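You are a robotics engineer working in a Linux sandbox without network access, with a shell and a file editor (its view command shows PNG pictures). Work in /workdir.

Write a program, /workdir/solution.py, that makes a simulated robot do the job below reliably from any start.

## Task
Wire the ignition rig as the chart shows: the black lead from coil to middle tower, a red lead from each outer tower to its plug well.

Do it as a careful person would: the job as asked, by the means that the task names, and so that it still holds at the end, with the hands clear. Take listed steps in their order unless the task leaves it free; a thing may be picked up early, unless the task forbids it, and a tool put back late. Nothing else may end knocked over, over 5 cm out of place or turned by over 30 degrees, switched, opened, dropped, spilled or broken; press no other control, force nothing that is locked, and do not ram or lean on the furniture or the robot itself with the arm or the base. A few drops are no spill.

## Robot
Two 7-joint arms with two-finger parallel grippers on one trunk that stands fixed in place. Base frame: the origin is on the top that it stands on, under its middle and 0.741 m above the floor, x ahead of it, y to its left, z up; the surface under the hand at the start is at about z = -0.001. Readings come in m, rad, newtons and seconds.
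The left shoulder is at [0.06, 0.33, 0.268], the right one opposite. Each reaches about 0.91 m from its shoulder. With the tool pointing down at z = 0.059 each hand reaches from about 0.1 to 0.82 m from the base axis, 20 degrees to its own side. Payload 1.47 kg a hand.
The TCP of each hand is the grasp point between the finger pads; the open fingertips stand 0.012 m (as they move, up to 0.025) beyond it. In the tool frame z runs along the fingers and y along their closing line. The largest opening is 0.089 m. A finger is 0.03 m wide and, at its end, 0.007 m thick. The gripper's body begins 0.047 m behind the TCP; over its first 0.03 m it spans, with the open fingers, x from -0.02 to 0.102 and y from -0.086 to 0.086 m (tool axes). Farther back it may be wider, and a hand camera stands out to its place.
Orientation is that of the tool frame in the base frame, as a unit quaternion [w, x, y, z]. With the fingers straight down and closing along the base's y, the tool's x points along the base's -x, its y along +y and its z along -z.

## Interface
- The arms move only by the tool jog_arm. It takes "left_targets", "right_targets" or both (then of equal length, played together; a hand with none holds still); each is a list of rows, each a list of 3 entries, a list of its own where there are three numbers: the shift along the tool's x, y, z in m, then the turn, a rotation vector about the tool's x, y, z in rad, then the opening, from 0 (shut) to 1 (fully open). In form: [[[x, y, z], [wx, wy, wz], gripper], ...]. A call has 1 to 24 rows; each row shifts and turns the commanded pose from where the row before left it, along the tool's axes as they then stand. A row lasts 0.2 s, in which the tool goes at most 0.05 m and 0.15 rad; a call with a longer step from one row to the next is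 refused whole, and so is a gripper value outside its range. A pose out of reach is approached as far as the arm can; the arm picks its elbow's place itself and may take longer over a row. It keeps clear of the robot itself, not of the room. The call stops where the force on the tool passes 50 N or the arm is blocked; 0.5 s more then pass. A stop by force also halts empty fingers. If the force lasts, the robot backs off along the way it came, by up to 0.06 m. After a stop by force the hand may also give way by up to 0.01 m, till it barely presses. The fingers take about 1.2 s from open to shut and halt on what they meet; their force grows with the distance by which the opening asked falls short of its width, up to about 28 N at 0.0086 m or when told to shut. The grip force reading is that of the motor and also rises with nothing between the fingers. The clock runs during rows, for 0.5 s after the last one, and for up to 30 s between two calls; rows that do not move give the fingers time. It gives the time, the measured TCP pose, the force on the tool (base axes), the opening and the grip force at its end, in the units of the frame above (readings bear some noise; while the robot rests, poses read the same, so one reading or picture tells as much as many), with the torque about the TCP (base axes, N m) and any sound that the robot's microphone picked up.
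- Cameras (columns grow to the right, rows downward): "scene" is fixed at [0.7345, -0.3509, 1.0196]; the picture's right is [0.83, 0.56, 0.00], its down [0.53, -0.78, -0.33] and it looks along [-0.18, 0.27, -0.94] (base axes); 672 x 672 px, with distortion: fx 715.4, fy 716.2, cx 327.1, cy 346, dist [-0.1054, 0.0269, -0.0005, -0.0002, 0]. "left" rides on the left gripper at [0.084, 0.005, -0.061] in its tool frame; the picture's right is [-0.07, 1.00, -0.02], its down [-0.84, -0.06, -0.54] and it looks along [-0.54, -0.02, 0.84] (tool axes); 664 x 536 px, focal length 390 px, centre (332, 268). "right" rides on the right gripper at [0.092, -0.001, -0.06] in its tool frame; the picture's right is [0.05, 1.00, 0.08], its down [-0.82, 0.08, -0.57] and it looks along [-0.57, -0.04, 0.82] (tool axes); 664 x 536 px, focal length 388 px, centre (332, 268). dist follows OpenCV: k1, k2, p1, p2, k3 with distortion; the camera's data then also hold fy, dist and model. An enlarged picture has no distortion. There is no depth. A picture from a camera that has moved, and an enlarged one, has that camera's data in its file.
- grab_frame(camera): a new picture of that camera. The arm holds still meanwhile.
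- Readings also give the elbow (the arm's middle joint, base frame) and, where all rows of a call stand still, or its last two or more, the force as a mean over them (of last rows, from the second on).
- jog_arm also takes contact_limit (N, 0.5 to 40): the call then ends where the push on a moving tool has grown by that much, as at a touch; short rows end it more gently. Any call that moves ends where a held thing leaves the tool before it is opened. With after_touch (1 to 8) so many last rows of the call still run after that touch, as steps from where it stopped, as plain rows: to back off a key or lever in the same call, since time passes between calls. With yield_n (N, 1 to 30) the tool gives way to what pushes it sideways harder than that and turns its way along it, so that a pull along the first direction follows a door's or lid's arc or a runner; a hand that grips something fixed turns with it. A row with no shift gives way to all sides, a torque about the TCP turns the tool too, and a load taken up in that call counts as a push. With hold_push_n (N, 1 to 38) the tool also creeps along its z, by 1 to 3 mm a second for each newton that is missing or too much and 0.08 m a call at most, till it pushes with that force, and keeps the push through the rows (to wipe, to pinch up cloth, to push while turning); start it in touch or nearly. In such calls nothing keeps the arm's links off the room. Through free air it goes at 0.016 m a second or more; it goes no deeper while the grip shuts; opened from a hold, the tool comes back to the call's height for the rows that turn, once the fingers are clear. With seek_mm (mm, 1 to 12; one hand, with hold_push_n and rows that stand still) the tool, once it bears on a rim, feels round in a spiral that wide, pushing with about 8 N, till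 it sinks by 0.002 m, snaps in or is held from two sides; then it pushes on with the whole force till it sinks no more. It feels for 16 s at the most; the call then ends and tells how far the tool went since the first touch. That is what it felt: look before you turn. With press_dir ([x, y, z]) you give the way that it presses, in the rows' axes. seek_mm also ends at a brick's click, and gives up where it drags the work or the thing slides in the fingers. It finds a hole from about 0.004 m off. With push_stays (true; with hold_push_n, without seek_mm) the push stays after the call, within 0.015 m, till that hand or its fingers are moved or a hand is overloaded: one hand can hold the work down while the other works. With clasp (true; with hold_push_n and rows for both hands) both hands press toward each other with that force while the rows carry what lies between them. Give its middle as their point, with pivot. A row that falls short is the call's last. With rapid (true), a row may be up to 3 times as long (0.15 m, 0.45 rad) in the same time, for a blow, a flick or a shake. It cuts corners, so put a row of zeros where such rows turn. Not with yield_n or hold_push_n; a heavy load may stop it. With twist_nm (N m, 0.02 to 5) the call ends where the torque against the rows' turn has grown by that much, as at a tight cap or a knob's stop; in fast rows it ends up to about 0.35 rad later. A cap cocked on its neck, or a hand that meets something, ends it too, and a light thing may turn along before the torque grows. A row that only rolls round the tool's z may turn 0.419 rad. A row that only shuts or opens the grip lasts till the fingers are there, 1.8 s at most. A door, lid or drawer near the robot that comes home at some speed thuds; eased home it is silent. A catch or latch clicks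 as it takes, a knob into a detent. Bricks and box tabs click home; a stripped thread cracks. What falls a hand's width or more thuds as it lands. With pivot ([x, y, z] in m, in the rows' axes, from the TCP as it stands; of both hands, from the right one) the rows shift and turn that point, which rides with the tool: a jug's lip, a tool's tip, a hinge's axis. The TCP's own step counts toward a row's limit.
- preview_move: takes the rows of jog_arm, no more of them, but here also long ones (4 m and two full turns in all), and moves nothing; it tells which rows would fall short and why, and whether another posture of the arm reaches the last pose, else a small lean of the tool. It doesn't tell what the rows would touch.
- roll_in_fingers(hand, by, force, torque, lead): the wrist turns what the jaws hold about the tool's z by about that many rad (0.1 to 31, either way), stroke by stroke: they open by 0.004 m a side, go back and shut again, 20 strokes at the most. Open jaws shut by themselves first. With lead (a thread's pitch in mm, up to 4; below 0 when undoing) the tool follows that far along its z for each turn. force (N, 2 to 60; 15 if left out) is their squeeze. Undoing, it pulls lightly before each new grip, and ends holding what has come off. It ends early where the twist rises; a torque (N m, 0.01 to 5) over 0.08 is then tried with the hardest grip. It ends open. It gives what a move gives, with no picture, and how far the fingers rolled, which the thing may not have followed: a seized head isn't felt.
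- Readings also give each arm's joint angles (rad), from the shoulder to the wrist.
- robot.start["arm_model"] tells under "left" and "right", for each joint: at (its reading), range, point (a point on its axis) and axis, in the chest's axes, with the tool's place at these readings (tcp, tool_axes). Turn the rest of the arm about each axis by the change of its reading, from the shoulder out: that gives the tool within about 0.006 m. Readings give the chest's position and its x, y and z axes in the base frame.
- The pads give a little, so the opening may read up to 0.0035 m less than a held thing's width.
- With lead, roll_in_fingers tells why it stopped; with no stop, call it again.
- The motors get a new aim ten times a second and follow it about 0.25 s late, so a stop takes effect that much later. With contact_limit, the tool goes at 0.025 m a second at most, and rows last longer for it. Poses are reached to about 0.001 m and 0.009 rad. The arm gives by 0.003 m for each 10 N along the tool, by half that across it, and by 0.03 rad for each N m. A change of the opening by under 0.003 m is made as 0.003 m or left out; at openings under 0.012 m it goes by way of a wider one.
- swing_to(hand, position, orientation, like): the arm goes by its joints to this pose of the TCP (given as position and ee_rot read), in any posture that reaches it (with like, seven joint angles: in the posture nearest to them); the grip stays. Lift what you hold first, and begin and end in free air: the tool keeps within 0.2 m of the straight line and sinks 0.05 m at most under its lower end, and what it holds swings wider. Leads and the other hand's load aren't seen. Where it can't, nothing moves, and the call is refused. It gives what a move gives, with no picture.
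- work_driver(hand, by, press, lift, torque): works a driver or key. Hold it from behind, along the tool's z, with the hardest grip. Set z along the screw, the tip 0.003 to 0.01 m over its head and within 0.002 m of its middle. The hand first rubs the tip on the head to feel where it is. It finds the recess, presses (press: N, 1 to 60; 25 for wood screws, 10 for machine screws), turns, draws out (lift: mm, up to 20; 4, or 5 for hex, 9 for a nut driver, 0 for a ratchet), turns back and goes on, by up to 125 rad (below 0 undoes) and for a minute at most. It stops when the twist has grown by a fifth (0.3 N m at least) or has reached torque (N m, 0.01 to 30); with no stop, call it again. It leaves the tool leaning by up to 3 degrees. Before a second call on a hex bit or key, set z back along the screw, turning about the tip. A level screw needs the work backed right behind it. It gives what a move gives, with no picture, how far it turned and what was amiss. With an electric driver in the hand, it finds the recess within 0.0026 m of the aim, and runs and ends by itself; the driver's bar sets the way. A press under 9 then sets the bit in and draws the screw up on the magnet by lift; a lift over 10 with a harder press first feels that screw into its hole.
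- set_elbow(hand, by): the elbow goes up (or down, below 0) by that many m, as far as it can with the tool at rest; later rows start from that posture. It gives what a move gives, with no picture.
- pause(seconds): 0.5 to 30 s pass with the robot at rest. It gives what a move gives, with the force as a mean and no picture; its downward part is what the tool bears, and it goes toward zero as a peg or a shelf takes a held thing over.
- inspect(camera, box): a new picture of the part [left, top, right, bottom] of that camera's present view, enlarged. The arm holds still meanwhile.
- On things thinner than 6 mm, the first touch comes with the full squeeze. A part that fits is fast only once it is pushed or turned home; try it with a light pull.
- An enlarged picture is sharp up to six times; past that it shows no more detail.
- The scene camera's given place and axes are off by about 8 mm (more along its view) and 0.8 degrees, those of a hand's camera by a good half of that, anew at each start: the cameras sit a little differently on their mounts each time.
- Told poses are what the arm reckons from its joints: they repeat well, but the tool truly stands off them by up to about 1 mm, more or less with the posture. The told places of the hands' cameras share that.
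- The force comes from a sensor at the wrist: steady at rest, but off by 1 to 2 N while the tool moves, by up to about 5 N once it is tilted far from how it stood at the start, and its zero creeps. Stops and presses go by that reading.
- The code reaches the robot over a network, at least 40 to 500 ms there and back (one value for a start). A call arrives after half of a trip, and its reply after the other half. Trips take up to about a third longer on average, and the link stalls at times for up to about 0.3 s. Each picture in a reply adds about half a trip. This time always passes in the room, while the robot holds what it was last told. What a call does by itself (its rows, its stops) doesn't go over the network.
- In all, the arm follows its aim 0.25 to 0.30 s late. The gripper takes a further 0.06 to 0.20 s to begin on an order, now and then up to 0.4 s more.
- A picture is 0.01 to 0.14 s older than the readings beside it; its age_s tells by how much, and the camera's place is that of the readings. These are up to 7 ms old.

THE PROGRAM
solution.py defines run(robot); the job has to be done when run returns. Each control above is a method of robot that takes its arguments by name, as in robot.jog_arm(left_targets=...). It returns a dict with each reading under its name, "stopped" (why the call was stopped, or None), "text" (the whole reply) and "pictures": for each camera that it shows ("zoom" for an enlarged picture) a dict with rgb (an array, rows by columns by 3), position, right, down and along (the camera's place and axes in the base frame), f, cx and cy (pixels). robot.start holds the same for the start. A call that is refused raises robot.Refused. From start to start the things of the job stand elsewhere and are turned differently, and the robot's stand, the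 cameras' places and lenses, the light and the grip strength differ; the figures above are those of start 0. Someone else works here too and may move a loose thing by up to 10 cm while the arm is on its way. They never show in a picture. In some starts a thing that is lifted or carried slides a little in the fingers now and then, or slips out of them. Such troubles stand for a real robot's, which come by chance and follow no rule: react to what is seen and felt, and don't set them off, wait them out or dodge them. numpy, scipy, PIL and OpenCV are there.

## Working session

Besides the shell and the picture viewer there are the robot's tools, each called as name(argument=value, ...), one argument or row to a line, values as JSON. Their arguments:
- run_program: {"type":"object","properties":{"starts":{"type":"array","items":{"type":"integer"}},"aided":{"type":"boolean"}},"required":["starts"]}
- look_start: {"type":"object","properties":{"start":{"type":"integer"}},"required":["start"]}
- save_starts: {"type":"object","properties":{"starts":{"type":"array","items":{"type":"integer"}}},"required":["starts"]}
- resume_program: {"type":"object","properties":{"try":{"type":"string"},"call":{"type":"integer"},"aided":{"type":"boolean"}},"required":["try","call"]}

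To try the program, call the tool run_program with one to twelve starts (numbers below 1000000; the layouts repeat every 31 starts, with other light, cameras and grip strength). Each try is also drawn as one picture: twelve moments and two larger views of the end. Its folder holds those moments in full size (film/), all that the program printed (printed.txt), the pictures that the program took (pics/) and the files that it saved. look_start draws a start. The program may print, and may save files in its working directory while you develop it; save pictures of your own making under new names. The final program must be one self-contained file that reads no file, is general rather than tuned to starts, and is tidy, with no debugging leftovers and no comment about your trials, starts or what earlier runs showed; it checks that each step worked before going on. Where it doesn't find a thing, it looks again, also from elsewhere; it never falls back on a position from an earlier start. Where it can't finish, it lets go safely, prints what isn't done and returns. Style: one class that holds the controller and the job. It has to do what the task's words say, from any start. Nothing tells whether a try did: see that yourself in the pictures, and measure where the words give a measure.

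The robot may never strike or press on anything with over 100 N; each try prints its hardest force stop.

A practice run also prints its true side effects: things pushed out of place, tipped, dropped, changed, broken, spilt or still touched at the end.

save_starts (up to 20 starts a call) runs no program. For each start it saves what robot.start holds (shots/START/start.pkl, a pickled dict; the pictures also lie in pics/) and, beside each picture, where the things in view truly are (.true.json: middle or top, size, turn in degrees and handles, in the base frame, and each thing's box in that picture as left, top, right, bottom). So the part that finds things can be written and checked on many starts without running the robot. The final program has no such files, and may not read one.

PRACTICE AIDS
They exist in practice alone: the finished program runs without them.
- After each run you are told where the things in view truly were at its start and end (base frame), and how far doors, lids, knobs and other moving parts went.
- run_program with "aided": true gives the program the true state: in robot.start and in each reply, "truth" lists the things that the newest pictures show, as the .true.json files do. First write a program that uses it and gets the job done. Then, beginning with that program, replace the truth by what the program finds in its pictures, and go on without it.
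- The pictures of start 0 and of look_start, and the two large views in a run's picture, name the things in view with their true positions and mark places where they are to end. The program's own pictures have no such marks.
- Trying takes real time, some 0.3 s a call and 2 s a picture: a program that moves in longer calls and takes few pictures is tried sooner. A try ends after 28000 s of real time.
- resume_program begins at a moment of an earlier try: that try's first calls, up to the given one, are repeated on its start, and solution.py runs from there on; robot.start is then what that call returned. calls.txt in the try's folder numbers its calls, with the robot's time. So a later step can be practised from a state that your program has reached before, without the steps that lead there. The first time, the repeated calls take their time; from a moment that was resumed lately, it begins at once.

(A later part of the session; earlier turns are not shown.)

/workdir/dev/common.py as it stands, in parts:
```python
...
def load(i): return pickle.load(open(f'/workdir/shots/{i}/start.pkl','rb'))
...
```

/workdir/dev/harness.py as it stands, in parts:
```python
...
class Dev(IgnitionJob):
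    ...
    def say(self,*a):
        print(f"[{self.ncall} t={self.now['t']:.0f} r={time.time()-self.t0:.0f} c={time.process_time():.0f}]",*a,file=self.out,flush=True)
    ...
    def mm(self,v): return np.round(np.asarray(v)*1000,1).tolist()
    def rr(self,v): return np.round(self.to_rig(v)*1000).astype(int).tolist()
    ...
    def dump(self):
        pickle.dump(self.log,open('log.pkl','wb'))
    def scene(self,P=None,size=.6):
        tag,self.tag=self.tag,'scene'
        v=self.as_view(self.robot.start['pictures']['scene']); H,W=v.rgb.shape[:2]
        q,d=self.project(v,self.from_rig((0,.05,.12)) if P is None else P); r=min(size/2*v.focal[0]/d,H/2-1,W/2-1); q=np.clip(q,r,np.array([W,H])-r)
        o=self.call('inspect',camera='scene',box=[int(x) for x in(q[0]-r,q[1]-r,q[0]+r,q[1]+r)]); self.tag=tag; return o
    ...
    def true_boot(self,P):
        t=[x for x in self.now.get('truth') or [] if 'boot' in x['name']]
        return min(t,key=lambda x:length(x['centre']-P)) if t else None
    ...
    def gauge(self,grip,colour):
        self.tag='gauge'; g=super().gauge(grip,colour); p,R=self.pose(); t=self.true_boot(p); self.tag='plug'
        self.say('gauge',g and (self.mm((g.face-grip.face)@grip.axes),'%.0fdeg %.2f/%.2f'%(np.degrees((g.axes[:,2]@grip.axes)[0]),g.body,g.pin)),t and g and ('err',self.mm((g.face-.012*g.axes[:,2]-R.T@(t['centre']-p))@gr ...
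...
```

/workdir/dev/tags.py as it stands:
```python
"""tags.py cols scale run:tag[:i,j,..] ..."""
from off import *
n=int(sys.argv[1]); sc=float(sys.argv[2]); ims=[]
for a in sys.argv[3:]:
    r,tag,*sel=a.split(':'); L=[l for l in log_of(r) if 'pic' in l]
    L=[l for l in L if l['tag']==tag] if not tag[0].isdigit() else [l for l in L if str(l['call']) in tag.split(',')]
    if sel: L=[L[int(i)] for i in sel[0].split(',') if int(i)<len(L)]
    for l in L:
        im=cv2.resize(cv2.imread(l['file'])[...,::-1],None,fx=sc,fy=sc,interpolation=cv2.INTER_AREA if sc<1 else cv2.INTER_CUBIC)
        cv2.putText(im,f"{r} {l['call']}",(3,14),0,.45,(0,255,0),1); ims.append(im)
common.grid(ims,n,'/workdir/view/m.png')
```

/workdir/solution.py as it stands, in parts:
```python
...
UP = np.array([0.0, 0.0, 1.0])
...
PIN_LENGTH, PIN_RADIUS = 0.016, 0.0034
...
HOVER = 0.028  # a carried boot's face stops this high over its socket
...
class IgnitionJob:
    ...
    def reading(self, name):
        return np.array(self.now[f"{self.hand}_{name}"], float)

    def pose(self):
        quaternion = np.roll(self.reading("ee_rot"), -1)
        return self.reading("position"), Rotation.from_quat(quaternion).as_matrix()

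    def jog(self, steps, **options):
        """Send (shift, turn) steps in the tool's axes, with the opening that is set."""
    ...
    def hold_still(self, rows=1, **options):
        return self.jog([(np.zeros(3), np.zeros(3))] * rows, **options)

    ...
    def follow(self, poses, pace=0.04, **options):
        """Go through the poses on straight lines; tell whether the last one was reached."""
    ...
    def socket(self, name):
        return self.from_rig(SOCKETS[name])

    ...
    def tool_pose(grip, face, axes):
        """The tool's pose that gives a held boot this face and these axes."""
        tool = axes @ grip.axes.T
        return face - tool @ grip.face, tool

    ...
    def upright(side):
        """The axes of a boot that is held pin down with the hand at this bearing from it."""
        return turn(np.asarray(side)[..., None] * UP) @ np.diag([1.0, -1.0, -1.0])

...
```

run_program(
  starts=[0,2,12,9],
  aided=true,
)

```text
start 0: the program ran to its end; ended at 842 s after 451 calls; force stops 1, the hardest at 65 N; side effects: ig rig tipped; ig rig on the floor; ig coil lead a on the floor; ig coil lead b on the floor; ig red2 lead b on the floor; ig red3 lead a on the floor; picture: runs/012_start0/film.png
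truly, at the start (base frame, m): coil lead middle [0.555, -0.119, 0.011]; black lead boot middle [0.396, -0.136, 0.015], turned 98.0 degrees; black lead boot middle [0.714, -0.102, 0.015], turned -87.0 degrees; red plug lead middle [0.468, -0.101, 0.011]; red lead boot middle [0.229, -0.127, 0.015], turned -90.0 degrees; red lead boot middle [0.706, -0.075, 0.015], turned -95.0 degrees; red plug lead middle [0.634, -0.056, 0.011]; red lead boot middle [0.395, -0.082, 0.015], turned -103.0 degrees; red lead boot middle [0.872, -0.03, 0.015], turned 113.0 degrees; red plug lead middle [0.462, -0.047, 0.011]; red lead boot middle [0.223, -0.073, 0.015], turned -90.0 degrees; red lead boot middle [0.7, -0.022, 0.015], turned -95.0 degrees; red plug lead middle [0.628, -0.002, 0.011]; red lead boot middle [0.389, -0.028, 0.015], turned -103.0 degrees; red lead boot middle [0.866, 0.023, 0.015], turned 113.0 degrees; ignition chart middle [0.469, 0.346, 0.131], turned 6.0 degrees
truly, at the end (base frame, m): coil lead middle [1.103, -0.59, -0.721]; black lead boot middle [1.001, -0.614, -0.705], turned 138.0 degrees; black lead boot middle [1.089, -0.681, -0.7], turned -61.0 degrees; red plug lead middle [0.466, -0.105, 0.011]; red lead boot middle [0.227, -0.13, 0.015], turned 116.0 degrees; red lead boot middle [0.704, -0.078, 0.015], turned -136.0 degrees; red plug lead middle [1.001, -0.472, -0.697]; red lead boot middle [1.019, -0.63, -0.679], turned -53.0 degrees; red lead boot middle [0.887, -0.532, -0.711], turned 94.0 degrees; red plug lead middle [0.976, -0.638, -0.736]; red lead boot middle [0.973, -0.613, -0.725], turned -27.0 degrees; red lead boot middle [0.811, -0.776, -0.732], turned 137.0 degrees; red plug lead middle [0.925, -0.458, -0.712]; red lead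 boot middle [0.979, -0.603, -0.68], turned -26.0 degrees; red lead boot middle [0.748, -0.497, -0.697], turned -35.0 degrees; ignition chart middle [0.469, 0.346, 0.131], turned 6.0 degrees
the red lead could not be plugged in

start 2: the program ran to its end; ended at 249 s after 129 calls; force stops 2, the hardest at 87 N; side effects: ig coil lead b is still touched; picture: runs/012_start2/film.png
truly, at the start (base frame, m): coil lead middle [0.524, 0.115, 0.012]; black lead boot middle [0.683, 0.102, 0.016], turned -92.0 degrees; black lead boot middle [0.364, 0.128, 0.016], turned 82.0 degrees; red plug lead middle [0.606, 0.081, 0.012]; red lead boot middle [0.846, 0.061, 0.016], turned 79.0 degrees; red lead boot middle [0.367, 0.101, 0.016], turned 74.0 degrees; red plug lead middle [0.435, 0.068, 0.012]; red lead boot middle [0.674, 0.048, 0.016], turned 66.0 degrees; red lead boot middle [0.196, 0.088, 0.016], turned -78.0 degrees; red plug lead middle [0.602, 0.027, 0.012]; red lead boot middle [0.841, 0.007, 0.016], turned 79.0 degrees; red lead boot middle [0.363, 0.047, 0.016], turned 74.0 degrees; red plug lead middle [0.43, 0.014, 0.012]; red lead boot middle [0.67, -0.006, 0.016], turned 66.0 degrees; red lead boot middle [0.191, 0.034, 0.016], turned -78.0 degrees; ignition rig middle [0.532, 0.21, 0.064], turned 175.0 degrees
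truly, at the end (base frame, m): coil lead middle [0.571, 0.24, 0.204]; black lead boot middle [0.677, 0.189, 0.115], turned 49.0 degrees; black lead boot middle [0.466, 0.273, 0.16], turned -89.0 degrees; red plug lead middle [0.606, 0.08, 0.012]; red lead boot middle [0.846, 0.061, 0.016], turned -92.0 degrees; red lead boot middle [0.366, 0.095, 0.016], turned 87.0 degrees; red plug lead middle [0.435, 0.068, 0.012]; red lead boot middle [0.674, 0.048, 0.016], turned 80.0 degrees; red lead boot middle [0.196, 0.088, 0.016], turned -69.0 degrees; red plug lead middle [0.602, 0.027, 0.012]; red lead boot middle [0.841, 0.007, 0.016], turned 72.0 degrees; red lead boot middle [0.363, 0.047, 0.016], turned 42.0 degrees; red plug lead middle [0.43, 0.014, 0.012]; red lead boot middle [0.67, -0.006, 0.016], turned -2.0 degrees; red lead boot middle [0.191, 0.034, 0.016], turned 64.0 degrees; ignition rig middle [0.532, 0.21, 0.064], turned 175.0 degrees
the black lead could not be plugged in

start 12: the program ran to its end; ended at 150 s after 96 calls; force stops 2, the hardest at 78 N; side effects: none; picture: runs/012_start12/film.png
truly, at the start (base frame, m): coil lead middle [0.539, -0.257, 0.012]; black lead boot middle [0.381, -0.234, 0.016], turned 84.0 degrees; black lead boot middle [0.698, -0.279, 0.016], turned -101.0 degrees; red plug lead middle [0.459, -0.218, 0.011]; red lead boot middle [0.697, -0.252, 0.016], turned -109.0 degrees; red plug lead middle [0.631, -0.215, 0.011]; red lead boot middle [0.393, -0.182, 0.016], turned -117.0 degrees; red lead boot middle [0.869, -0.249, 0.016], turned 99.0 degrees; red plug lead middle [0.467, -0.165, 0.011]; red lead boot middle [0.704, -0.198, 0.016], turned -109.0 degrees; red plug lead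 middle [0.639, -0.162, 0.011]; red lead boot middle [0.401, -0.128, 0.016], turned -117.0 degrees; red lead boot middle [0.876, -0.195, 0.016], turned 99.0 degrees; ignition rig middle [0.526, -0.352, 0.063], turned -8.0 degrees; ignition chart middle [0.555, 0.213, 0.131], turned -6.0 degrees; ignition board middle [0.536, -0.281, 0.003], turned -8.0 degrees
truly, at the end (base frame, m): coil lead middle [0.676, -0.429, 0.2]; black lead boot middle [0.61, -0.364, 0.131], turned -34.0 degrees; black lead boot middle [0.768, -0.524, 0.136], turned -65.0 degrees; red plug lead middle [0.459, -0.217, 0.011]; red lead boot middle [0.221, -0.185, 0.016], turned -145.0 degrees; red lead boot middle [0.697, -0.252, 0.016], turned -110.0 degrees; red plug lead middle [0.631, -0.215, 0.011]; red lead boot middle [0.393, -0.182, 0.016], turned 154.0 degrees; red lead boot middle [0.869, -0.249, 0.016], turned -122.0 degrees; red plug lead middle [0.467, -0.165, 0.011]; red lead boot middle [0.229, -0.131, 0.016], turned -177.0 degrees; red lead boot middle [0.704, -0.198, 0.016], turned -113.0 degrees; red plug lead middle [0.639, -0.162, 0.011]; red lead boot middle [0.401, -0.128, 0.016], turned 143.0 degrees; red lead boot middle [0.876, -0.195, 0.016], turned -121.0 degrees; ignition rig middle [0.526, -0.352, 0.063], turned -8.0 degrees
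the black lead could not be plugged in

start 9: the program ran to its end; ended at 189 s after 117 calls; force stops 0; side effects: none; picture: runs/012_start9/film.png
truly, at the start (base frame, m): coil lead middle [0.557, 0.217, 0.006]; black lead boot middle [0.717, 0.213, 0.01], turned -89.0 degrees; black lead boot middle [0.397, 0.22, 0.01], turned 85.0 degrees; red plug lead middle [0.641, 0.188, 0.006]; red lead boot middle [0.881, 0.183, 0.01], turned 82.0 degrees; red lead boot middle [0.401, 0.193, 0.01], turned 77.0 degrees; red plug lead middle [0.471, 0.165, 0.006]; red lead boot middle [0.711, 0.159, 0.01], turned 69.0 degrees; red lead boot middle [0.231, 0.17, 0.01], turned -74.0 degrees; red plug lead middle [0.64, 0.134, 0.006]; red lead boot middle [0.88, 0.129, 0.01], turned 82.0 degrees; red lead boot middle [0.4, 0.139, 0.01], turned 77.0 degrees; red plug lead middle [0.47, 0.111, 0.006]; red lead boot middle [0.71, 0.105, 0.01], turned 69.0 degrees; red lead boot middle [0.23, 0.116, 0.01], turned -74.0 degrees; ignition rig middle [0.559, 0.313, 0.057], turned 179.0 degrees
truly, at the end (base frame, m): coil lead middle [0.557, 0.217, 0.006]; black lead boot middle [0.717, 0.213, 0.01], turned -86.0 degrees; black lead boot middle [0.397, 0.22, 0.01], turned 88.0 degrees; red plug lead middle [0.641, 0.187, 0.006]; red lead boot middle [0.881, 0.182, 0.01], turned 85.0 degrees; red lead boot middle [0.401, 0.19, 0.01], turned -91.0 degrees; red plug lead middle [0.471, 0.165, 0.006]; red lead boot middle [0.711, 0.159, 0.01], turned 38.0 degrees; red lead boot middle [0.231, 0.17, 0.01], turned 47.0 degrees; red plug lead middle [0.64, 0.134, 0.006]; red lead boot middle [0.88, 0.129, 0.01], turned 81.0 degrees; red lead boot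 middle [0.4, 0.139, 0.01], turned 75.0 degrees; red plug lead middle [0.47, 0.111, 0.006]; red lead boot middle [0.71, 0.105, 0.01], turned -42.0 degrees; red lead boot middle [0.23, 0.116, 0.01], turned -73.0 degrees; ignition board middle [0.558, 0.241, -0.003], turned 179.0 degrees
the black lead could not be plugged in
```

```bash
cd /workdir; cat > dev/say.sh <<'EOF'
#!/bin/bash
# say.sh run [width]
sed -e 's/stopped in row \([0-9]*\) ([a-z]* hand): /r\1 /' -e 's/the force on the tool changed by as much as was asked[^|]*/touch /' -e 's/it sank and bears again[^|]*/sank /' -e 's/; the commanded[^|]*/ /' -e 's/ r=[0-9]* c=[0-9]*//' -e 's/jog_arm STOP //' -e 's/| heard None//' -e "s/'//g" -e 's/, /,/g' /workdir/runs/$1/say.txt | cut -c1-${2:-200}
EOF
chmod +x dev/say.sh; dev/say.sh 012_start0 | head -150; tail -1 runs/012_start0/say.txt
```

```text
[19 t=24] calib True right [564.9,-214.7,7.4] 6.03 [-5.0,-3.0,0.4,-0.4,-2.6,-6.6]
[19 t=24]   rig err [-0.1,-0.7,0.4]
[31 t=36] free black None 2 TRUE []
[31 t=36] PLAN right black -> middle boot [-172,96,8] tied None cost 9.7 lean 46  gc 2.5 side 150 keys [[-52,96,157],[16,48,157],[50,20,157]]
[34 t=47] confirm (moved,[-0.0,0.4,0.2],0.84/0.79,t90) (err,[-0.5,0.0,0.9],90)
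[37 t=52] pick True 0.0168 27.8
[39 t=58] carry True 0.0168 dq 0.07
[40 t=58] gauge ([-0.0,-0.6,0.1],-1deg 0.55/0.81) (err,[0.6,-0.6,-0.2],tilt,1)
[42 t=64] r21 sank  F [-1.7 -1.   0.4] at [64,14,141]
[44 t=66] gauge ([7.6,-1.2,-1.0],-8deg 0.18/0.82) (err,[7.5,-0.4,-0.8],tilt,12)
[48 t=94] gauge ([10.2,-1.3,0.2],0deg 0.41/-0.00) (err,[3.4,-1.4,10.1],tilt,96)
[50 t=103] r24 sank  F [-2.5 -1.6  1.3] at [62,13,126]
[51 t=106] plug False nominal face off [-11.4,2.0,-28.2]
[69 t=126] free black None 1 ([109,-11,125],t140,0.78/0.79) TRUE [(b,[129,-166,-149],19)]
[69 t=126] PLAN right black -> middle boot [107,-4,134] tied None cost 2.4 lean 9  gc 0.4 side 105 keys [[103,16,159],[106,77,159],[75,39,159]]
[72 t=137] confirm (moved,[-0.0,0.3,0.4],0.79/0.84,t140) (err,[0.2,-0.3,-0.3],140)
[75 t=142] pick True 0.0164 28.4
[77 t=150] carry True 0.0164 dq 0.06
[78 t=150] gauge ([0.5,0.1,1.0],1deg 0.70/0.46) (err,[0.1,0.1,0.7],tilt,1)
[80 t=159] r24 sank | heard snap F [-2.6 -1.  -0.7] at [80,21,129]
[80 t=159] plug True nominal face off [-2.0,0.2,0.8]
[96 t=176] free black middle 1 ([-135,-60,129],t47,0.76/0.54) TRUE [(b,[-135,-59,129],47)]
[96 t=176] PLAN right black -> coil boot [-144,-62,121] tied middle cost 8.4 lean 34  gc 0.7 side -105 keys [[-37,-33,186],[79,-17,186],[185,-39,186]]
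[99 t=188] confirm (moved,[0.4,-0.1,-0.8],0.63/0.69,t46) (err,[0.2,-0.6,-0.5],47)
[102 t=193] pick True 0.0168 27.9
[104 t=201] carry True 0.0168 dq 0.15
[105 t=201] gauge ([1.4,0.0,-0.2],1deg 0.78/0.81) (err,[-0.2,-0.0,0.3],tilt,1)
[107 t=206] r17 sank  F [ 0.9 -1.4  1.8] at [191,-16,139]
[109 t=208] gauge ([1.1,-0.3,-0.2],1deg 0.77/0.82) (err,[0.4,-0.0,0.4],tilt,1)
[111 t=216] r24 sank  F [ 0.7 -1.5  0.7] at [191,-16,137]
[113 t=218] gauge ([1.7,-0.1,-0.5],2deg 0.77/0.81) (err,[0.0,-0.7,0.1],tilt,0)
[115 t=227] r24 sank  F [ 0.7 -1.4  0.4] at [191,-17,137]
[116 t=229] plug False nominal face off [-1.1,0.3,-27.4]
[134 t=252] free black middle 1 ([-26,-147,130],t25,0.83/0.25) TRUE [(b,[-25,-146,130],25)]
[134 t=252] PLAN right black -> coil boot [-29,-152,119] tied middle cost 5.3 lean 46  gc 1.0 side -105 keys [[37,-64,151],[116,-32,151],[185,-39,151]]
[137 t=263] confirm (moved,[0.4,0.3,-0.3],0.82/0.53,t25) (err,[-0.3,-0.7,0.4],25)
[140 t=268] pick True 0.016 27.8
[142 t=274] carry True 0.0156 dq 0.31
[143 t=274] gauge ([-0.3,0.2,0.4],0deg 0.75/0.81) (err,[0.3,-0.1,0.1],tilt,1)
[145 t=281] r22 sank | heard snap F [ 0.  -1.7  1.3] at [192,-15,136]
[145 t=281] plug True nominal face off [-1.1,-0.2,0.6]
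[161 t=302] free red None 8 TRUE []
[161 t=302] PLAN right red -> D boot [-167,150,8] tied None cost 9.8 lean 46  gc 1.6 side -135 keys [[-187,150,147],[-2,122,147],[81,-52,147]]
[164 t=318] confirm (moved,[0.1,0.3,0.3],0.88/0.79,t90) (err,[-0.4,0.2,0.9],90)
[166 t=321] r6 touch  F [-2.   0.8 -0.8] at [-133,150,32]
[170 t=326] pick True 0.0168 28.0
[172 t=334] carry True 0.0168 dq 0.25
[173 t=334] gauge ([-1.7,0.2,0.5],1deg 0.76/0.41) (err,[-1.1,-0.5,0.6],tilt,0)
[175 t=340] r20 sank | heard snap F [ 0.3 -1.9  2. ] at [93,-41,127]
[175 t=340] plug True nominal face off [-4.1,0.2,0.9]
[190 t=356] free red D 1 ([162,163,27],t15,0.76/0.42) TRUE [(r,[162,164,27],15)]
[190 t=356] PLAN right red -> 2 boot [159,162,15] tied D cost 4.6 lean 46  gc 1.0 side -105 keys [[146,114,110],[-26,118,110],[-140,-39,110]]
[193 t=365] confirm (moved,[0.3,0.5,-0.3],0.80/0.54,t16) (err,[0.2,-0.5,0.0],15)
[196 t=370] pick True 0.0168 27.8
[198 t=377] carry True 0.0168 dq 0.08
[199 t=377] gauge ([-0.7,0.3,-0.9],5deg 0.75/0.79) (err,[-1.6,0.2,0.7],tilt,2)
[201 t=388] r24 sank  F [ 0.7 -1.6 -1. ] at [-135,-18,89]
[203 t=390] gauge ([3.1,-0.3,-3.2],15deg 0.74/0.81) (err,[-0.8,-0.4,0.8],tilt,7)
[205 t=403] r24 sank  F [ 0.9 -1.6  0.3] at [-136,-19,87]
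[207 t=405] gauge ([5.9,-0.6,-4.4],17deg 0.69/0.78) (err,[2.2,-0.5,0.1],tilt,6)
[209 t=417] r24 sank  F [ 0.4 -1.6  0.2] at [-135,-19,87]
[210 t=419] plug False nominal face off [-6.7,0.6,-25.2]
[228 t=440] free red D 1 ([-217,90,19],t52,0.78/0.61) TRUE [(r,[-217,91,19],53)]
[228 t=440] PLAN right red -> 2 boot [-226,93,12] tied D cost 1.4 lean 34  gc 0.7 side 135 keys [[-179,77,110],[-154,38,110],[-158,28,110]]
[231 t=451] confirm (moved,[0.1,0.4,-0.1],0.83/0.72,t52) (err,[-0.1,-0.3,0.3],53)
[234 t=456] pick True 0.0168 27.8
[236 t=462] carry True 0.0168 dq 0.11
[237 t=462] gauge ([1.8,-0.6,0.4],4deg 0.77/0.79) (err,[1.0,-0.1,-0.1],tilt,1)
[239 t=474] r24 sank | heard snap F [-0.8 -1.8 -0.2] at [-143,15,88]
[239 t=474] plug True nominal face off [-2.9,0.4,1.4]
[255 t=490] free red None 6 TRUE []
[255 t=490] PLAN right red -> A boot [-168,204,8] tied None cost 9.4 lean 46  gc 2.5 side 150 keys [[-188,204,147],[-113,40,147],[26,-4,147]]
[258 t=504] confirm (moved,[-0.2,0.4,0.5],0.88/0.79,t90) (err,[-0.6,-0.2,0.9],90)
[261 t=509] pick True 0.0168 28.1
[263 t=517] carry True 0.0168 dq 0.07
[264 t=517] gauge ([4.4,0.2,-0.4],10deg 0.76/0.82) (err,[1.0,0.2,-0.4],tilt,8)
[266 t=523] r19 sank | heard snap F [-1.7 -2.   1.1] at [39,-10,123]
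[266 t=523] plug True nominal face off [-7.2,0.5,0.2]
[282 t=540] free red A 1 ([175,192,25],t21,0.86/0.61) TRUE [(r,[174,193,27],23)]
[282 t=540] PLAN right red -> 1 boot [172,196,14] tied A cost 6.9 lean 46  gc 1.0 side -105 keys [[149,151,144],[-87,199,144],[-200,-39,144]]
[285 t=549] confirm (moved,[0.4,0.5,-0.1],0.88/0.70,t22) (err,[1.1,-0.6,-1.8],23)
[288 t=554] pick True 0.0168 28.0
[291 t=562] carry False 0.0164 dq 1.69
[310 t=587] free red A 1 ([-126,219,15],t36,0.83/0.70) TRUE [(r,[-126,219,16],37)]
[310 t=587] PLAN right red -> 1 boot [-130,225,5] tied A cost 2.2 lean 34  gc 0.7 side 120 keys [[-100,185,144],[-145,93,144],[-210,35,144]]
[313 t=598] confirm (moved,[0.4,-0.3,0.3],0.85/0.79,t37) (err,[0.0,-0.4,-0.5],37)
[316 t=603] pick True 0.016 27.5
[318 t=610] carry True 0.016 dq 0.07
[319 t=610] gauge ([1.6,-0.4,0.5],2deg 0.74/0.78) (err,[0.9,-0.3,-0.3],tilt,1)
[321 t=615] r19 sank  F [-1.2 -1.6  0.2] at [-199,16,97]
[323 t=617] gauge ([-5.3,0.5,0.1],-10deg 0.74/0.79) (err,[-3.7,1.0,0.5],tilt,1)
[327 t=638] gauge ([3.0,-0.5,1.1],5deg 0.75/0.81) (err,[0.5,-0.3,0.0],tilt,15)
[329 t=646] r24 sank  F [-0.7 -1.3  0.7] at [-198,17,94]
[330 t=648] plug False nominal face off [-2.4,0.5,-29.5]
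[337 t=656] swing_to  None | heard thud F [ 0.6 -0.7 -0.2] at [-118,250,359]
[345 t=663] free red A 1 ([-168,189,22],t38,0.58/0.59) TRUE [(r,[-168,189,23],39)]
[345 t=663] PLAN right red -> 1 boot [-174,194,13] tied A cost 1.8 lean 34  gc 0.7 side 120 keys [[-137,160,110],[-164,80,110],[-210,35,110]]
[348 t=670] confirm (moved,[0.2,0.0,0.5],0.65/0.77,t39) (err,[-0.3,-0.7,0.1],39)
[351 t=675] pick True 0.0168 28.2
[353 t=680] carry True 0.0168 dq 0.05
[354 t=680] gauge ([0.5,-0.7,-0.1],2deg 0.77/0.78) (err,[0.1,-0.4,0.1],tilt,1)
[356 t=687] r24 sank | heard snap F [-1.  -0.4  0.2] at [-199,17,89]
[356 t=687] plug True nominal face off [-2.5,0.8,1.1]
[372 t=704] free red None 4 TRUE []
[372 t=704] PLAN right red -> B boot [-337,176,8] tied None cost 6.1 lean 63  gc 1.3 side 165 keys [[-287,176,147],[-88,165,147],[22,34,147]]
[375 t=718] confirm (moved,[-0.2,-0.2,0.3],0.88/0.76,t90) (err,[-0.0,0.2,0.9],90)
[378 t=723] pick True 0.0168 28.3
[380 t=731] carry True 0.0168 dq 0.15
[381 t=731] gauge ([1.0,-0.4,-0.3],2deg 0.72/0.78) (err,[1.1,-0.5,-0.1],tilt,0)
[383 t=737] r21 sank | heard snap F [ 0.8 -1.1  0.2] at [41,30,126]
[383 t=737] plug True nominal face off [-4.0,0.6,2.9]
[399 t=755] free red B 1 ([79,177,20],t46,0.88/0.61) TRUE [(r,[79,178,21],47)]
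[399 t=755] PLAN right red -> 3 boot [71,174,11] tied B cost 8.2 lean 34  gc 0.7 side -90 keys [[71,174,184],[-54,131,184],[-70,-40,184]]
[402 t=766] confirm (moved,[0.2,0.3,-0.3],0.90/0.70,t47) (err,[-0.1,-1.0,-1.2],47)
[405 t=771] pick True 0.0168 28.3
[407 t=778] carry True 0.0168 dq 0.02
[408 t=778] gauge ([0.5,-0.3,-1.0],2deg 0.73/0.81) (err,[-0.3,-0.6,0.5],tilt,1)
[410 t=782] r10 sank  F [1.5 3.4 4.1] at [-65,-11,109]
[412 t=784] gauge ([1.1,-0.6,-1.3],2deg 0.75/0.81) (err,[-0.0,-0.5,-0.2],tilt,1)
[414 t=788] r10 sank  F [1.8 3.5 4.1] at [-66,-11,109]
[416 t=789] gauge ([2.1,-0.4,-1.7],5deg 0.76/0.81) (err,[0.5,-0.6,-0.3],tilt,0)
[418 t=793] r10 sank  F [1.9 3.6 4.3] at [-65,-10,108]
[419 t=794] plug False nominal face off [-3.8,0.3,-26.1]
[423 t=800] r7 the force on the tool passed its limit at 65 N (the readings are from after the | heard pop F [-0.2 -0.5  2.1] at [-120,-57,330]
[424 t=801] jog_arm  None | heard thud,thud,thud,thud F [ 0.  -0.4 -0.1] at [-110,-61,287]
[439 t=822] free red B 0 TRUE []
[439 t=822] NO PLAN right
[451 t=842] free red B 0 TRUE []
[451 t=842] NO PLAN right
[451 t=842] FAILED the red lead could not be plugged in
[451 t=842 r=1969 c=114] FAILED the red lead could not be plugged in
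```

```bash
cd /workdir && for s in 2 12 9; do echo; dev/say.sh 012_start$s 170 | grep -v "confirm\|rig err\|calib\|free black None 2"; done; cd dev; python tags.py 4 0.55 012_start0:scene:1,3,4,6,7,10,11,12 012_start0:40,44,109,412
```

```text
[31 t=44] PLAN left black -> middle boot [171,96,8] tied None cost 4.9 lean 9  gc 0.4 side 60 keys [[121,96,157],[51,95,157],[105,35,157]]
[36 t=60] r7 touch  F [-0.7  1.1  3. ] at [150,97,33]
[39 t=63] r2 touch  F [-0.2  0.6  2.2] at [149,97,32]
[42 t=67] r2 touch  F [-0.3  0.3  0.8] at [149,97,31]
[45 t=71] r2 touch  F [-0.1  0.4  1.2] at [149,95,31]
[47 t=74] pick False 0.0209 0.0
[66 t=100] PLAN left black -> middle boot [172,97,9] tied None cost 4.8 lean 9  gc 1.4 side 45 keys [[122,96,157],[51,95,157],[113,28,157]]
[71 t=116] r7 touch  F [-0.5 -0.3  0. ] at [149,99,34]
[75 t=122] pick True 0.0167 28.1
[77 t=128] carry True 0.0167 dq 0.07
[78 t=128] gauge ([1.2,0.5,0.3],3deg 0.54/0.78) (err,[1.2,0.4,1.5],tilt,1)
[80 t=139] r24 sank  F [ 0.1 -0.7  0.9] at [102,18,131]
[82 t=141] gauge ([1.7,0.2,-1.2],10deg 0.55/0.78) (err,[-0.5,-0.0,0.7],tilt,6)
[84 t=149] r24 the force on the tool passed its limit at 87 N (the readings are from after the  F [ 1.3 -0.8  3.1] at [102,17,129]
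[86 t=151] gauge ([4.5,-0.2,-0.6],13deg 0.58/0.49) (err,[1.5,-0.7,1.4],tilt,1)
[88 t=157] r18 the force on the tool passed its limit at 69 N (the readings are from after the  F [18.5  2.7  0.4] at [102,17,128]
[89 t=159] plug False nominal face off [-3.9,0.3,-30.2]
[90 t=160] jog_arm  None | heard thud F [ 0.3 -0.6 -0.9] at [102,16,157]
[105 t=178] PLAN left black -> middle boot [49,-5,94] tied None cost 6.6 lean 9  gc 1.4 side -105 keys [[69,-9,157],[77,-5,157],[75,-39,157]]
[112 t=198] pick True 0.0163 28.0
[114 t=206] carry True 0.0163 dq 1.61
[115 t=206] gauge ([4.1,0.3,1.6],3deg 0.54/0.80) (err,[3.1,0.1,2.6],tilt,1)
[117 t=216] r24 sank  F [1.8 0.7 2.1] at [78,-24,135]
[119 t=218] gauge ([2.5,0.1,-0.0],6deg 0.60/0.80) (err,[1.1,-0.3,1.1],tilt,0)
[121 t=232] r24 sank  F [2.3 1.1 1.4] at [78,-24,131]
[123 t=234] gauge ([5.8,0.1,-0.6],13deg 0.56/0.80) (err,[2.7,-0.4,2.1],tilt,4)
[125 t=243] r24 sank  F [1.8 0.4 1. ] at [78,-24,130]
[126 t=245] plug False nominal face off [-5.6,0.2,-29.3]
[129 t=248] FAILED the black lead could not be plugged in

[31 t=38] PLAN right black -> middle boot [-171,96,8] tied None cost 7.9 lean 9  gc 1.4 side 135 keys [[-51,96,157],[66,179,157],[57,28,157]]
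[36 t=54] r7 touch  F [-0.3 -1.   2.1] at [-150,100,34]
[40 t=59] pick True 0.0168 28.0
[42 t=67] carry True 0.0164 dq 0.03
[43 t=67] gauge ([0.1,-0.2,0.1],2deg 0.39/0.82) (err,[-0.1,0.4,0.6],tilt,1)
[45 t=74] r22 sank  F [-2.4  0.8  2.2] at [68,18,131]
[47 t=76] gauge ([3.3,-0.1,-0.3],10deg 0.34/0.82) (err,[0.7,-0.3,1.2],tilt,7)
[49 t=82] r20 the force on the tool passed its limit at 68 N (the readings are from after th  F [-1.9  0.5  3.6] at [68,18,129]
[51 t=84] gauge ([6.3,0.1,0.3],6deg 0.42/0.11) (err,[4.7,-0.4,2.5],tilt,2)
[53 t=91] r24 the force on the tool passed its limit at 78 N (the readings are from after th | heard snap F [-4.2  0.6  4.7] at [69,17,125]
[53 t=91] plug True nominal face off [-3.9,-0.9,2.4]
[69 t=109] free black middle 0 TRUE [(b,[263,-138,129],47)]
[69 t=109] NO PLAN right
[84 t=131] free black middle 0 TRUE [(b,[263,-138,129],47)]
[84 t=131] NO PLAN right
[96 t=149] free black middle 0 TRUE [(b,[263,-138,129],47)]
[96 t=149] NO PLAN right
[96 t=149] FAILED the black lead could not be plugged in

[31 t=47] PLAN left black -> middle boot [173,95,8] tied None cost 5.3 lean 9  gc 0.4 side 60 keys [[123,95,157],[104,48,157],[105,35,157]]
[36 t=62] r7 touch  F [-0.6  0.5  2.1] at [150,96,32]
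[39 t=66] r2 touch  F [-0.8  0.2  0.7] at [151,96,32]
[42 t=70] r2 touch  F [-0.6  0.1  0.7] at [151,96,32]
[45 t=74] r2 touch  F [-0.4  0.2  0.8] at [150,96,32]
[47 t=76] pick False 0.0211 0.1
[66 t=103] PLAN left black -> middle boot [173,96,8] tied None cost 5.6 lean 9  gc 0.4 side 75 keys [[53,96,157],[69,48,157],[95,39,157]]
[71 t=121] r7 touch  F [-0.6  0.4  2.3] at [150,96,32]
[74 t=125] r2 touch  F [ 0.   0.  -0.1] at [150,96,32]
[77 t=128] r2 touch  F [-0.8  0.8  1.9] at [150,96,32]
[80 t=132] r2 touch  F [-0.3  0.4  1.5] at [150,96,31]
[82 t=135] pick False 0.0211 0.0
[98 t=157] PLAN left black -> middle boot [172,96,8] tied None cost 5.3 lean 9  gc 1.4 side 60 keys [[122,96,157],[104,48,157],[105,35,157]]
[103 t=171] r6 touch  F [-0.3  0.1  1.1] at [150,100,35]
[106 t=175] r2 touch  F [-0.5  0.2  0.7] at [150,100,35]
[109 t=179] r2 touch  F [-0.5  0.1  1.2] at [150,100,35]
[112 t=183] r2 touch  F [-0.6  0.4  1.5] at [150,99,34]
[114 t=186] pick False 0.0207 0.1
[117 t=189] FAILED the black lead could not be plugged in
```

View /workdir/view/m.png

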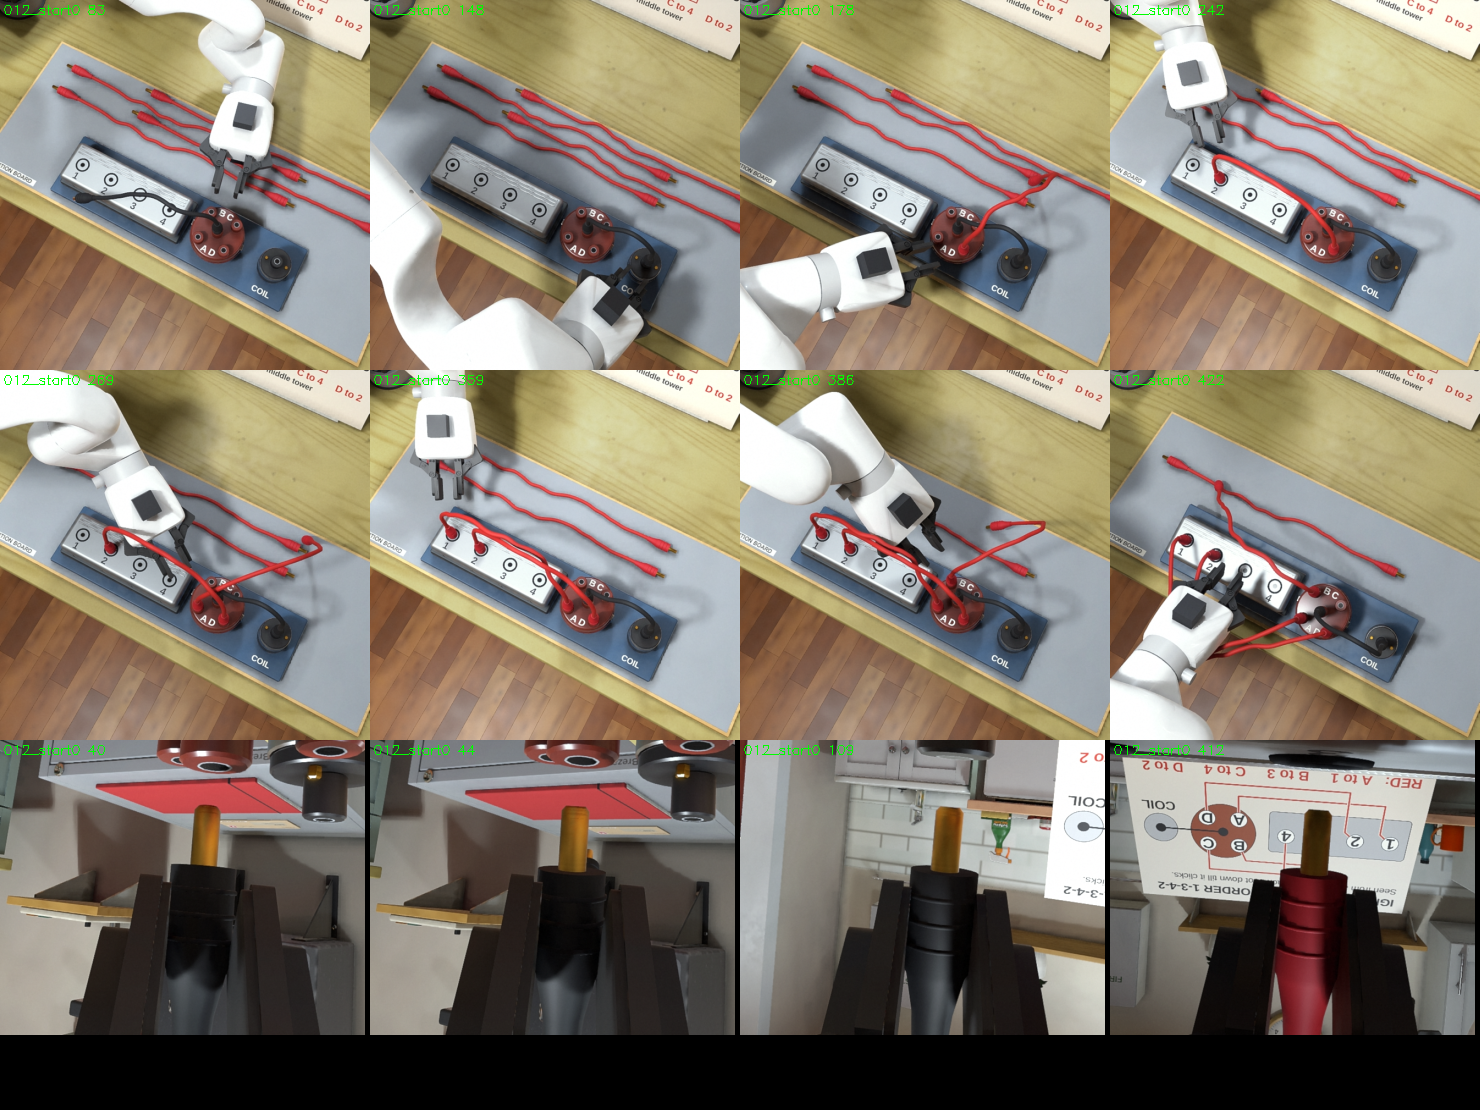

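```bash
cd /workdir && sed -n '1,4p;104,109p' runs/012_start0/calls.txt | cut -c1-200
cat > dev/mk.py <<'EOF'
"""mk.py script [run call]: build solution.py, optionally with the state of an earlier run at a call"""
import sys,glob,pickle,base64,zlib,numpy as np
out=''.join(open(f).read() for f in sorted(glob.glob('/workdir/src/*.py')))+open('/workdir/dev/harness.py').read()
if len(sys.argv)>2:
    run,call=sys.argv[2],int(sys.argv[3])
    L=[l for l in pickle.load(open(f'/workdir/runs/{run}/log.pkl','rb')) if l['call']<=call]
    st=pickle.load(open(f'/workdir/runs/{run}/start.pkl','rb'))
    pics={k:{**p,'rgb':np.zeros_like(p['rgb'])} for k,p in st['pictures'].items()}
    plans=[l['plan'] for l in L if 'plan' in l]
    out+='\nSAVED=%r\n'%base64.b64encode(zlib.compress(pickle.dumps((L[-1]['state'],pics,plans[-1] if plans else None,call))))
    out+='''
def restore(cls,robot):
    import base64,zlib
    state,pics,plan,call=pickle.loads(zlib.decompress(base64.b64decode(SAVED)))
    robot.start['pictures']=pics
    j=cls(robot); vars(j).update(pickle.loads(state)); j.ncall=call
    return j,plan
'''
out+=open('/workdir/dev/'+sys.argv[1]).read()
open('/workdir/solution.py','w').write(out)
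EOF
cat > dev/run_ins.py <<'EOF'
def run(robot):
    j,plan=restore(Dev,robot)
    goal=j.socket(plan.socket); W=j.upright(plan.side)
    grip=j.gauge(plan.grip,plan.boot.colour)
    j.follow([j.tool_pose(grip,goal+h*UP,W) for h in(HOVER,PIN_LENGTH+.002)],pace=.01)
    j.hold_still(3); F0=j.reading('mean force'); M0=j.reading('moment')
    R0=j.pose()[1]
    for k in range(22):
        o=j.jog([(R0.T@-UP*.0015,np.zeros(3))]+[(np.zeros(3),np.zeros(3))]*2)
        p,R=j.pose()
        print(k,j.mm((p+R@grip.face-goal)@W),'tilt',np.degrees((R@grip.axes[:,2])@W)[:2].round(1),'F',((j.reading('contact_force')-F0)@W).round(1),'M',((j.reading('moment')-M0)@W).round(2),j.reading('grip_width'),o.get('heard'),o['stopped'])
        if o.get('heard') or o['stopped']: break
    j.scene(goal,.12); print(j.rr(np.array(j.true_boot(goal)['centre'])),j.true_boot(goal)['tilt'])
    j.dump()
EOF
python dev/mk.py run_ins.py 012_start0 105
```

```text
1 1.9 s jog_arm
2 3.7 s swing_to
3 4.6 s jog_arm
4 6.4 s jog_arm
104 201.0 s jog_arm
105 201.1 s inspect
106 202.3 s jog_arm
107 206.2 s jog_arm
108 208.0 s jog_arm
109 208.0 s inspect
```

resume_program(
  try="012_start0",
  call=105,
  aided=true,
)

```text
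start 0: the program ran to its end; ended at 230 s after 26 calls; force stops 0; side effects: ig coil lead b is still touched; picture: runs/013_start0/film.png
truly, at the start (base frame, m): coil lead middle [0.555, -0.119, 0.011]; black lead boot middle [0.396, -0.136, 0.015], turned 98.0 degrees; black lead boot middle [0.714, -0.102, 0.015], turned -87.0 degrees; red plug lead middle [0.468, -0.101, 0.011]; red lead boot middle [0.229, -0.127, 0.015], turned -90.0 degrees; red lead boot middle [0.706, -0.075, 0.015], turned -95.0 degrees; red plug lead middle [0.634, -0.056, 0.011]; red lead boot middle [0.395, -0.082, 0.015], turned -103.0 degrees; red lead boot middle [0.872, -0.03, 0.015], turned 113.0 degrees; red plug lead middle [0.462, -0.047, 0.011]; red lead boot middle [0.223, -0.073, 0.015], turned -90.0 degrees; red lead boot middle [0.7, -0.022, 0.015], turned -95.0 degrees; red plug lead middle [0.628, -0.002, 0.011]; red lead boot middle [0.389, -0.028, 0.015], turned -103.0 degrees; red lead boot middle [0.866, 0.023, 0.015], turned 113.0 degrees; ignition chart middle [0.469, 0.346, 0.131], turned 6.0 degrees
truly, at the end (base frame, m): coil lead middle [0.711, -0.199, 0.216]; black lead boot middle [0.65, -0.205, 0.131], turned -175.0 degrees; black lead boot middle [0.759, -0.194, 0.125], turned -6.0 degrees; red plug lead middle [0.467, -0.101, 0.011]; red lead boot middle [0.229, -0.127, 0.015], turned -98.0 degrees; red lead boot middle [0.706, -0.075, 0.015], turned -90.0 degrees; red plug lead middle [0.634, -0.056, 0.011]; red lead boot middle [0.395, -0.082, 0.015], turned 125.0 degrees; red lead boot middle [0.872, -0.03, 0.015], turned -93.0 degrees; red plug lead middle [0.462, -0.048, 0.011]; red lead boot middle [0.223,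 -0.073, 0.015], turned -140.0 degrees; red lead boot middle [0.7, -0.022, 0.015], turned -106.0 degrees; red plug lead middle [0.628, -0.002, 0.011]; red lead boot middle [0.389, -0.028, 0.015], turned -168.0 degrees; red lead boot middle [0.866, 0.023, 0.015], turned -95.0 degrees; ignition rig middle [0.565, -0.214, 0.063], turned 6.0 degrees
0 [0.5, -0.1, -16.5] tilt [ 0.2 -0. ] F [ 0.1  0.1 -0.2] M [0.01 0.01 0.03] 0.0168 None None
1 [0.6, 0.0, -14.9] tilt [ 0.2 -0. ] F [-0.1  0.1  0.1] M [0.01 0.01 0.04] 0.0168 None None
2 [0.7, 0.1, -13.9] tilt [ 0.2 -0. ] F [ 0.   0.  -0.2] M [ 0.03 -0.01  0.04] 0.0168 None None
3 [-0.1, 0.0, -12.3] tilt [ 0. -0.] F [-0.6 -0.4 -0.9] M [ 0.02 -0.02  0.  ] 0.0168 None None
4 [-0.1, 0.0, -11.8] tilt [ 0. -0.] F [-0.7  0.2 -2.2] M [ 0.   -0.05  0.  ] 0.0168 None None
5 [0.2, -0.1, -11.2] tilt [ 0. -0.] F [-0.3  0.7 -3.6] M [-0.02 -0.1  -0.01] 0.0168 None None
6 [0.1, -0.1, -10.8] tilt [-0.2  0. ] F [ 0.   1.2 -4.9] M [-0.03 -0.11  0.  ] 0.0168 None None
7 [0.1, -0.1, -10.3] tilt [-0.2  0. ] F [ 0.2  1.7 -6.1] M [-0.05 -0.11  0.  ] 0.0168 None None
8 [0.1, -0.2, -9.9] tilt [-0.3  0. ] F [ 0.4  2.  -7.5] M [-0.08 -0.11 -0.03] 0.0168 None None
9 [0.1, -0.2, -6.0] tilt [-0.2  0. ] F [-0.2  1.2 -4.7] M [-0.04 -0.1   0.01] 0.0168 None None
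10 [0.1, -0.2, -6.0] tilt [-0.2  0. ] F [ 0.4  1.7 -6.5] M [-0.06 -0.09 -0.01] 0.0168 None None
11 [0.2, -0.2, -5.7] tilt [-0.2  0. ] F [ 0.5  2.3 -7.5] M [-0.08 -0.13  0.01] 0.0168 None None
12 [0.2, -0.2, -5.3] tilt [-0.2  0. ] F [ 0.8  2.8 -8.8] M [-0.09 -0.16  0.  ] 0.0168 None None
13 [0.2, -0.3, -5.0] tilt [-0.4 -0. ] F [  1.2   3.5 -11. ] M [-0.13 -0.14 -0.03] 0.0168 None None
14 [0.1, -0.3, -4.6] tilt [-0.4  0.1] F [  1.4   4.2 -12.6] M [-0.15 -0.14 -0.03] 0.0168 None None
15 [0.1, -0.5, -4.3] tilt [-0.4 -0.1] F [  1.7   4.5 -13.8] M [-0.18 -0.15 -0.05] 0.0168 None None
16 [0.1, -0.4, -4.1] tilt [-0.6 -0. ] F [  1.9   5.  -15.2] M [-0.21 -0.16 -0.06] 0.0168 None None
17 [-0.0, -0.6, -4.0] tilt [-0.7 -0. ] F [  2.3   5.5 -16.5] M [-0.23 -0.18 -0.07] 0.0168 None None
18 [-0.0, -0.6, -3.8] tilt [-0.7 -0. ] F [  2.5   6.1 -17.7] M [-0.24 -0.19 -0.06] 0.0168 None None
19 [0.0, -0.8, -3.6] tilt [-0.7 -0.1] F [  2.8   6.7 -19.2] M [-0.24 -0.17 -0.07] 0.0168 None None
20 [0.1, -0.5, -3.2] tilt [-0.8 -0.1] F [  3.4   7.7 -21.7] M [-0.27 -0.19 -0.1 ] 0.0168 None None
21 [-0.3, -0.4, 0.6] tilt [-0.6 -0.1] F [  2.6   5.6 -18.4] M [-0.19 -0.14 -0.06] 0.0168 snap None
[195, 0, 118] 1
```

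```bash
cd /workdir/dev; python tags.py 4 0.55 012_start12:survey:4,5,6,7,8,10,11,12 012_start0:survey:-17,-16,-15,-14
```

```text
(no output)
```

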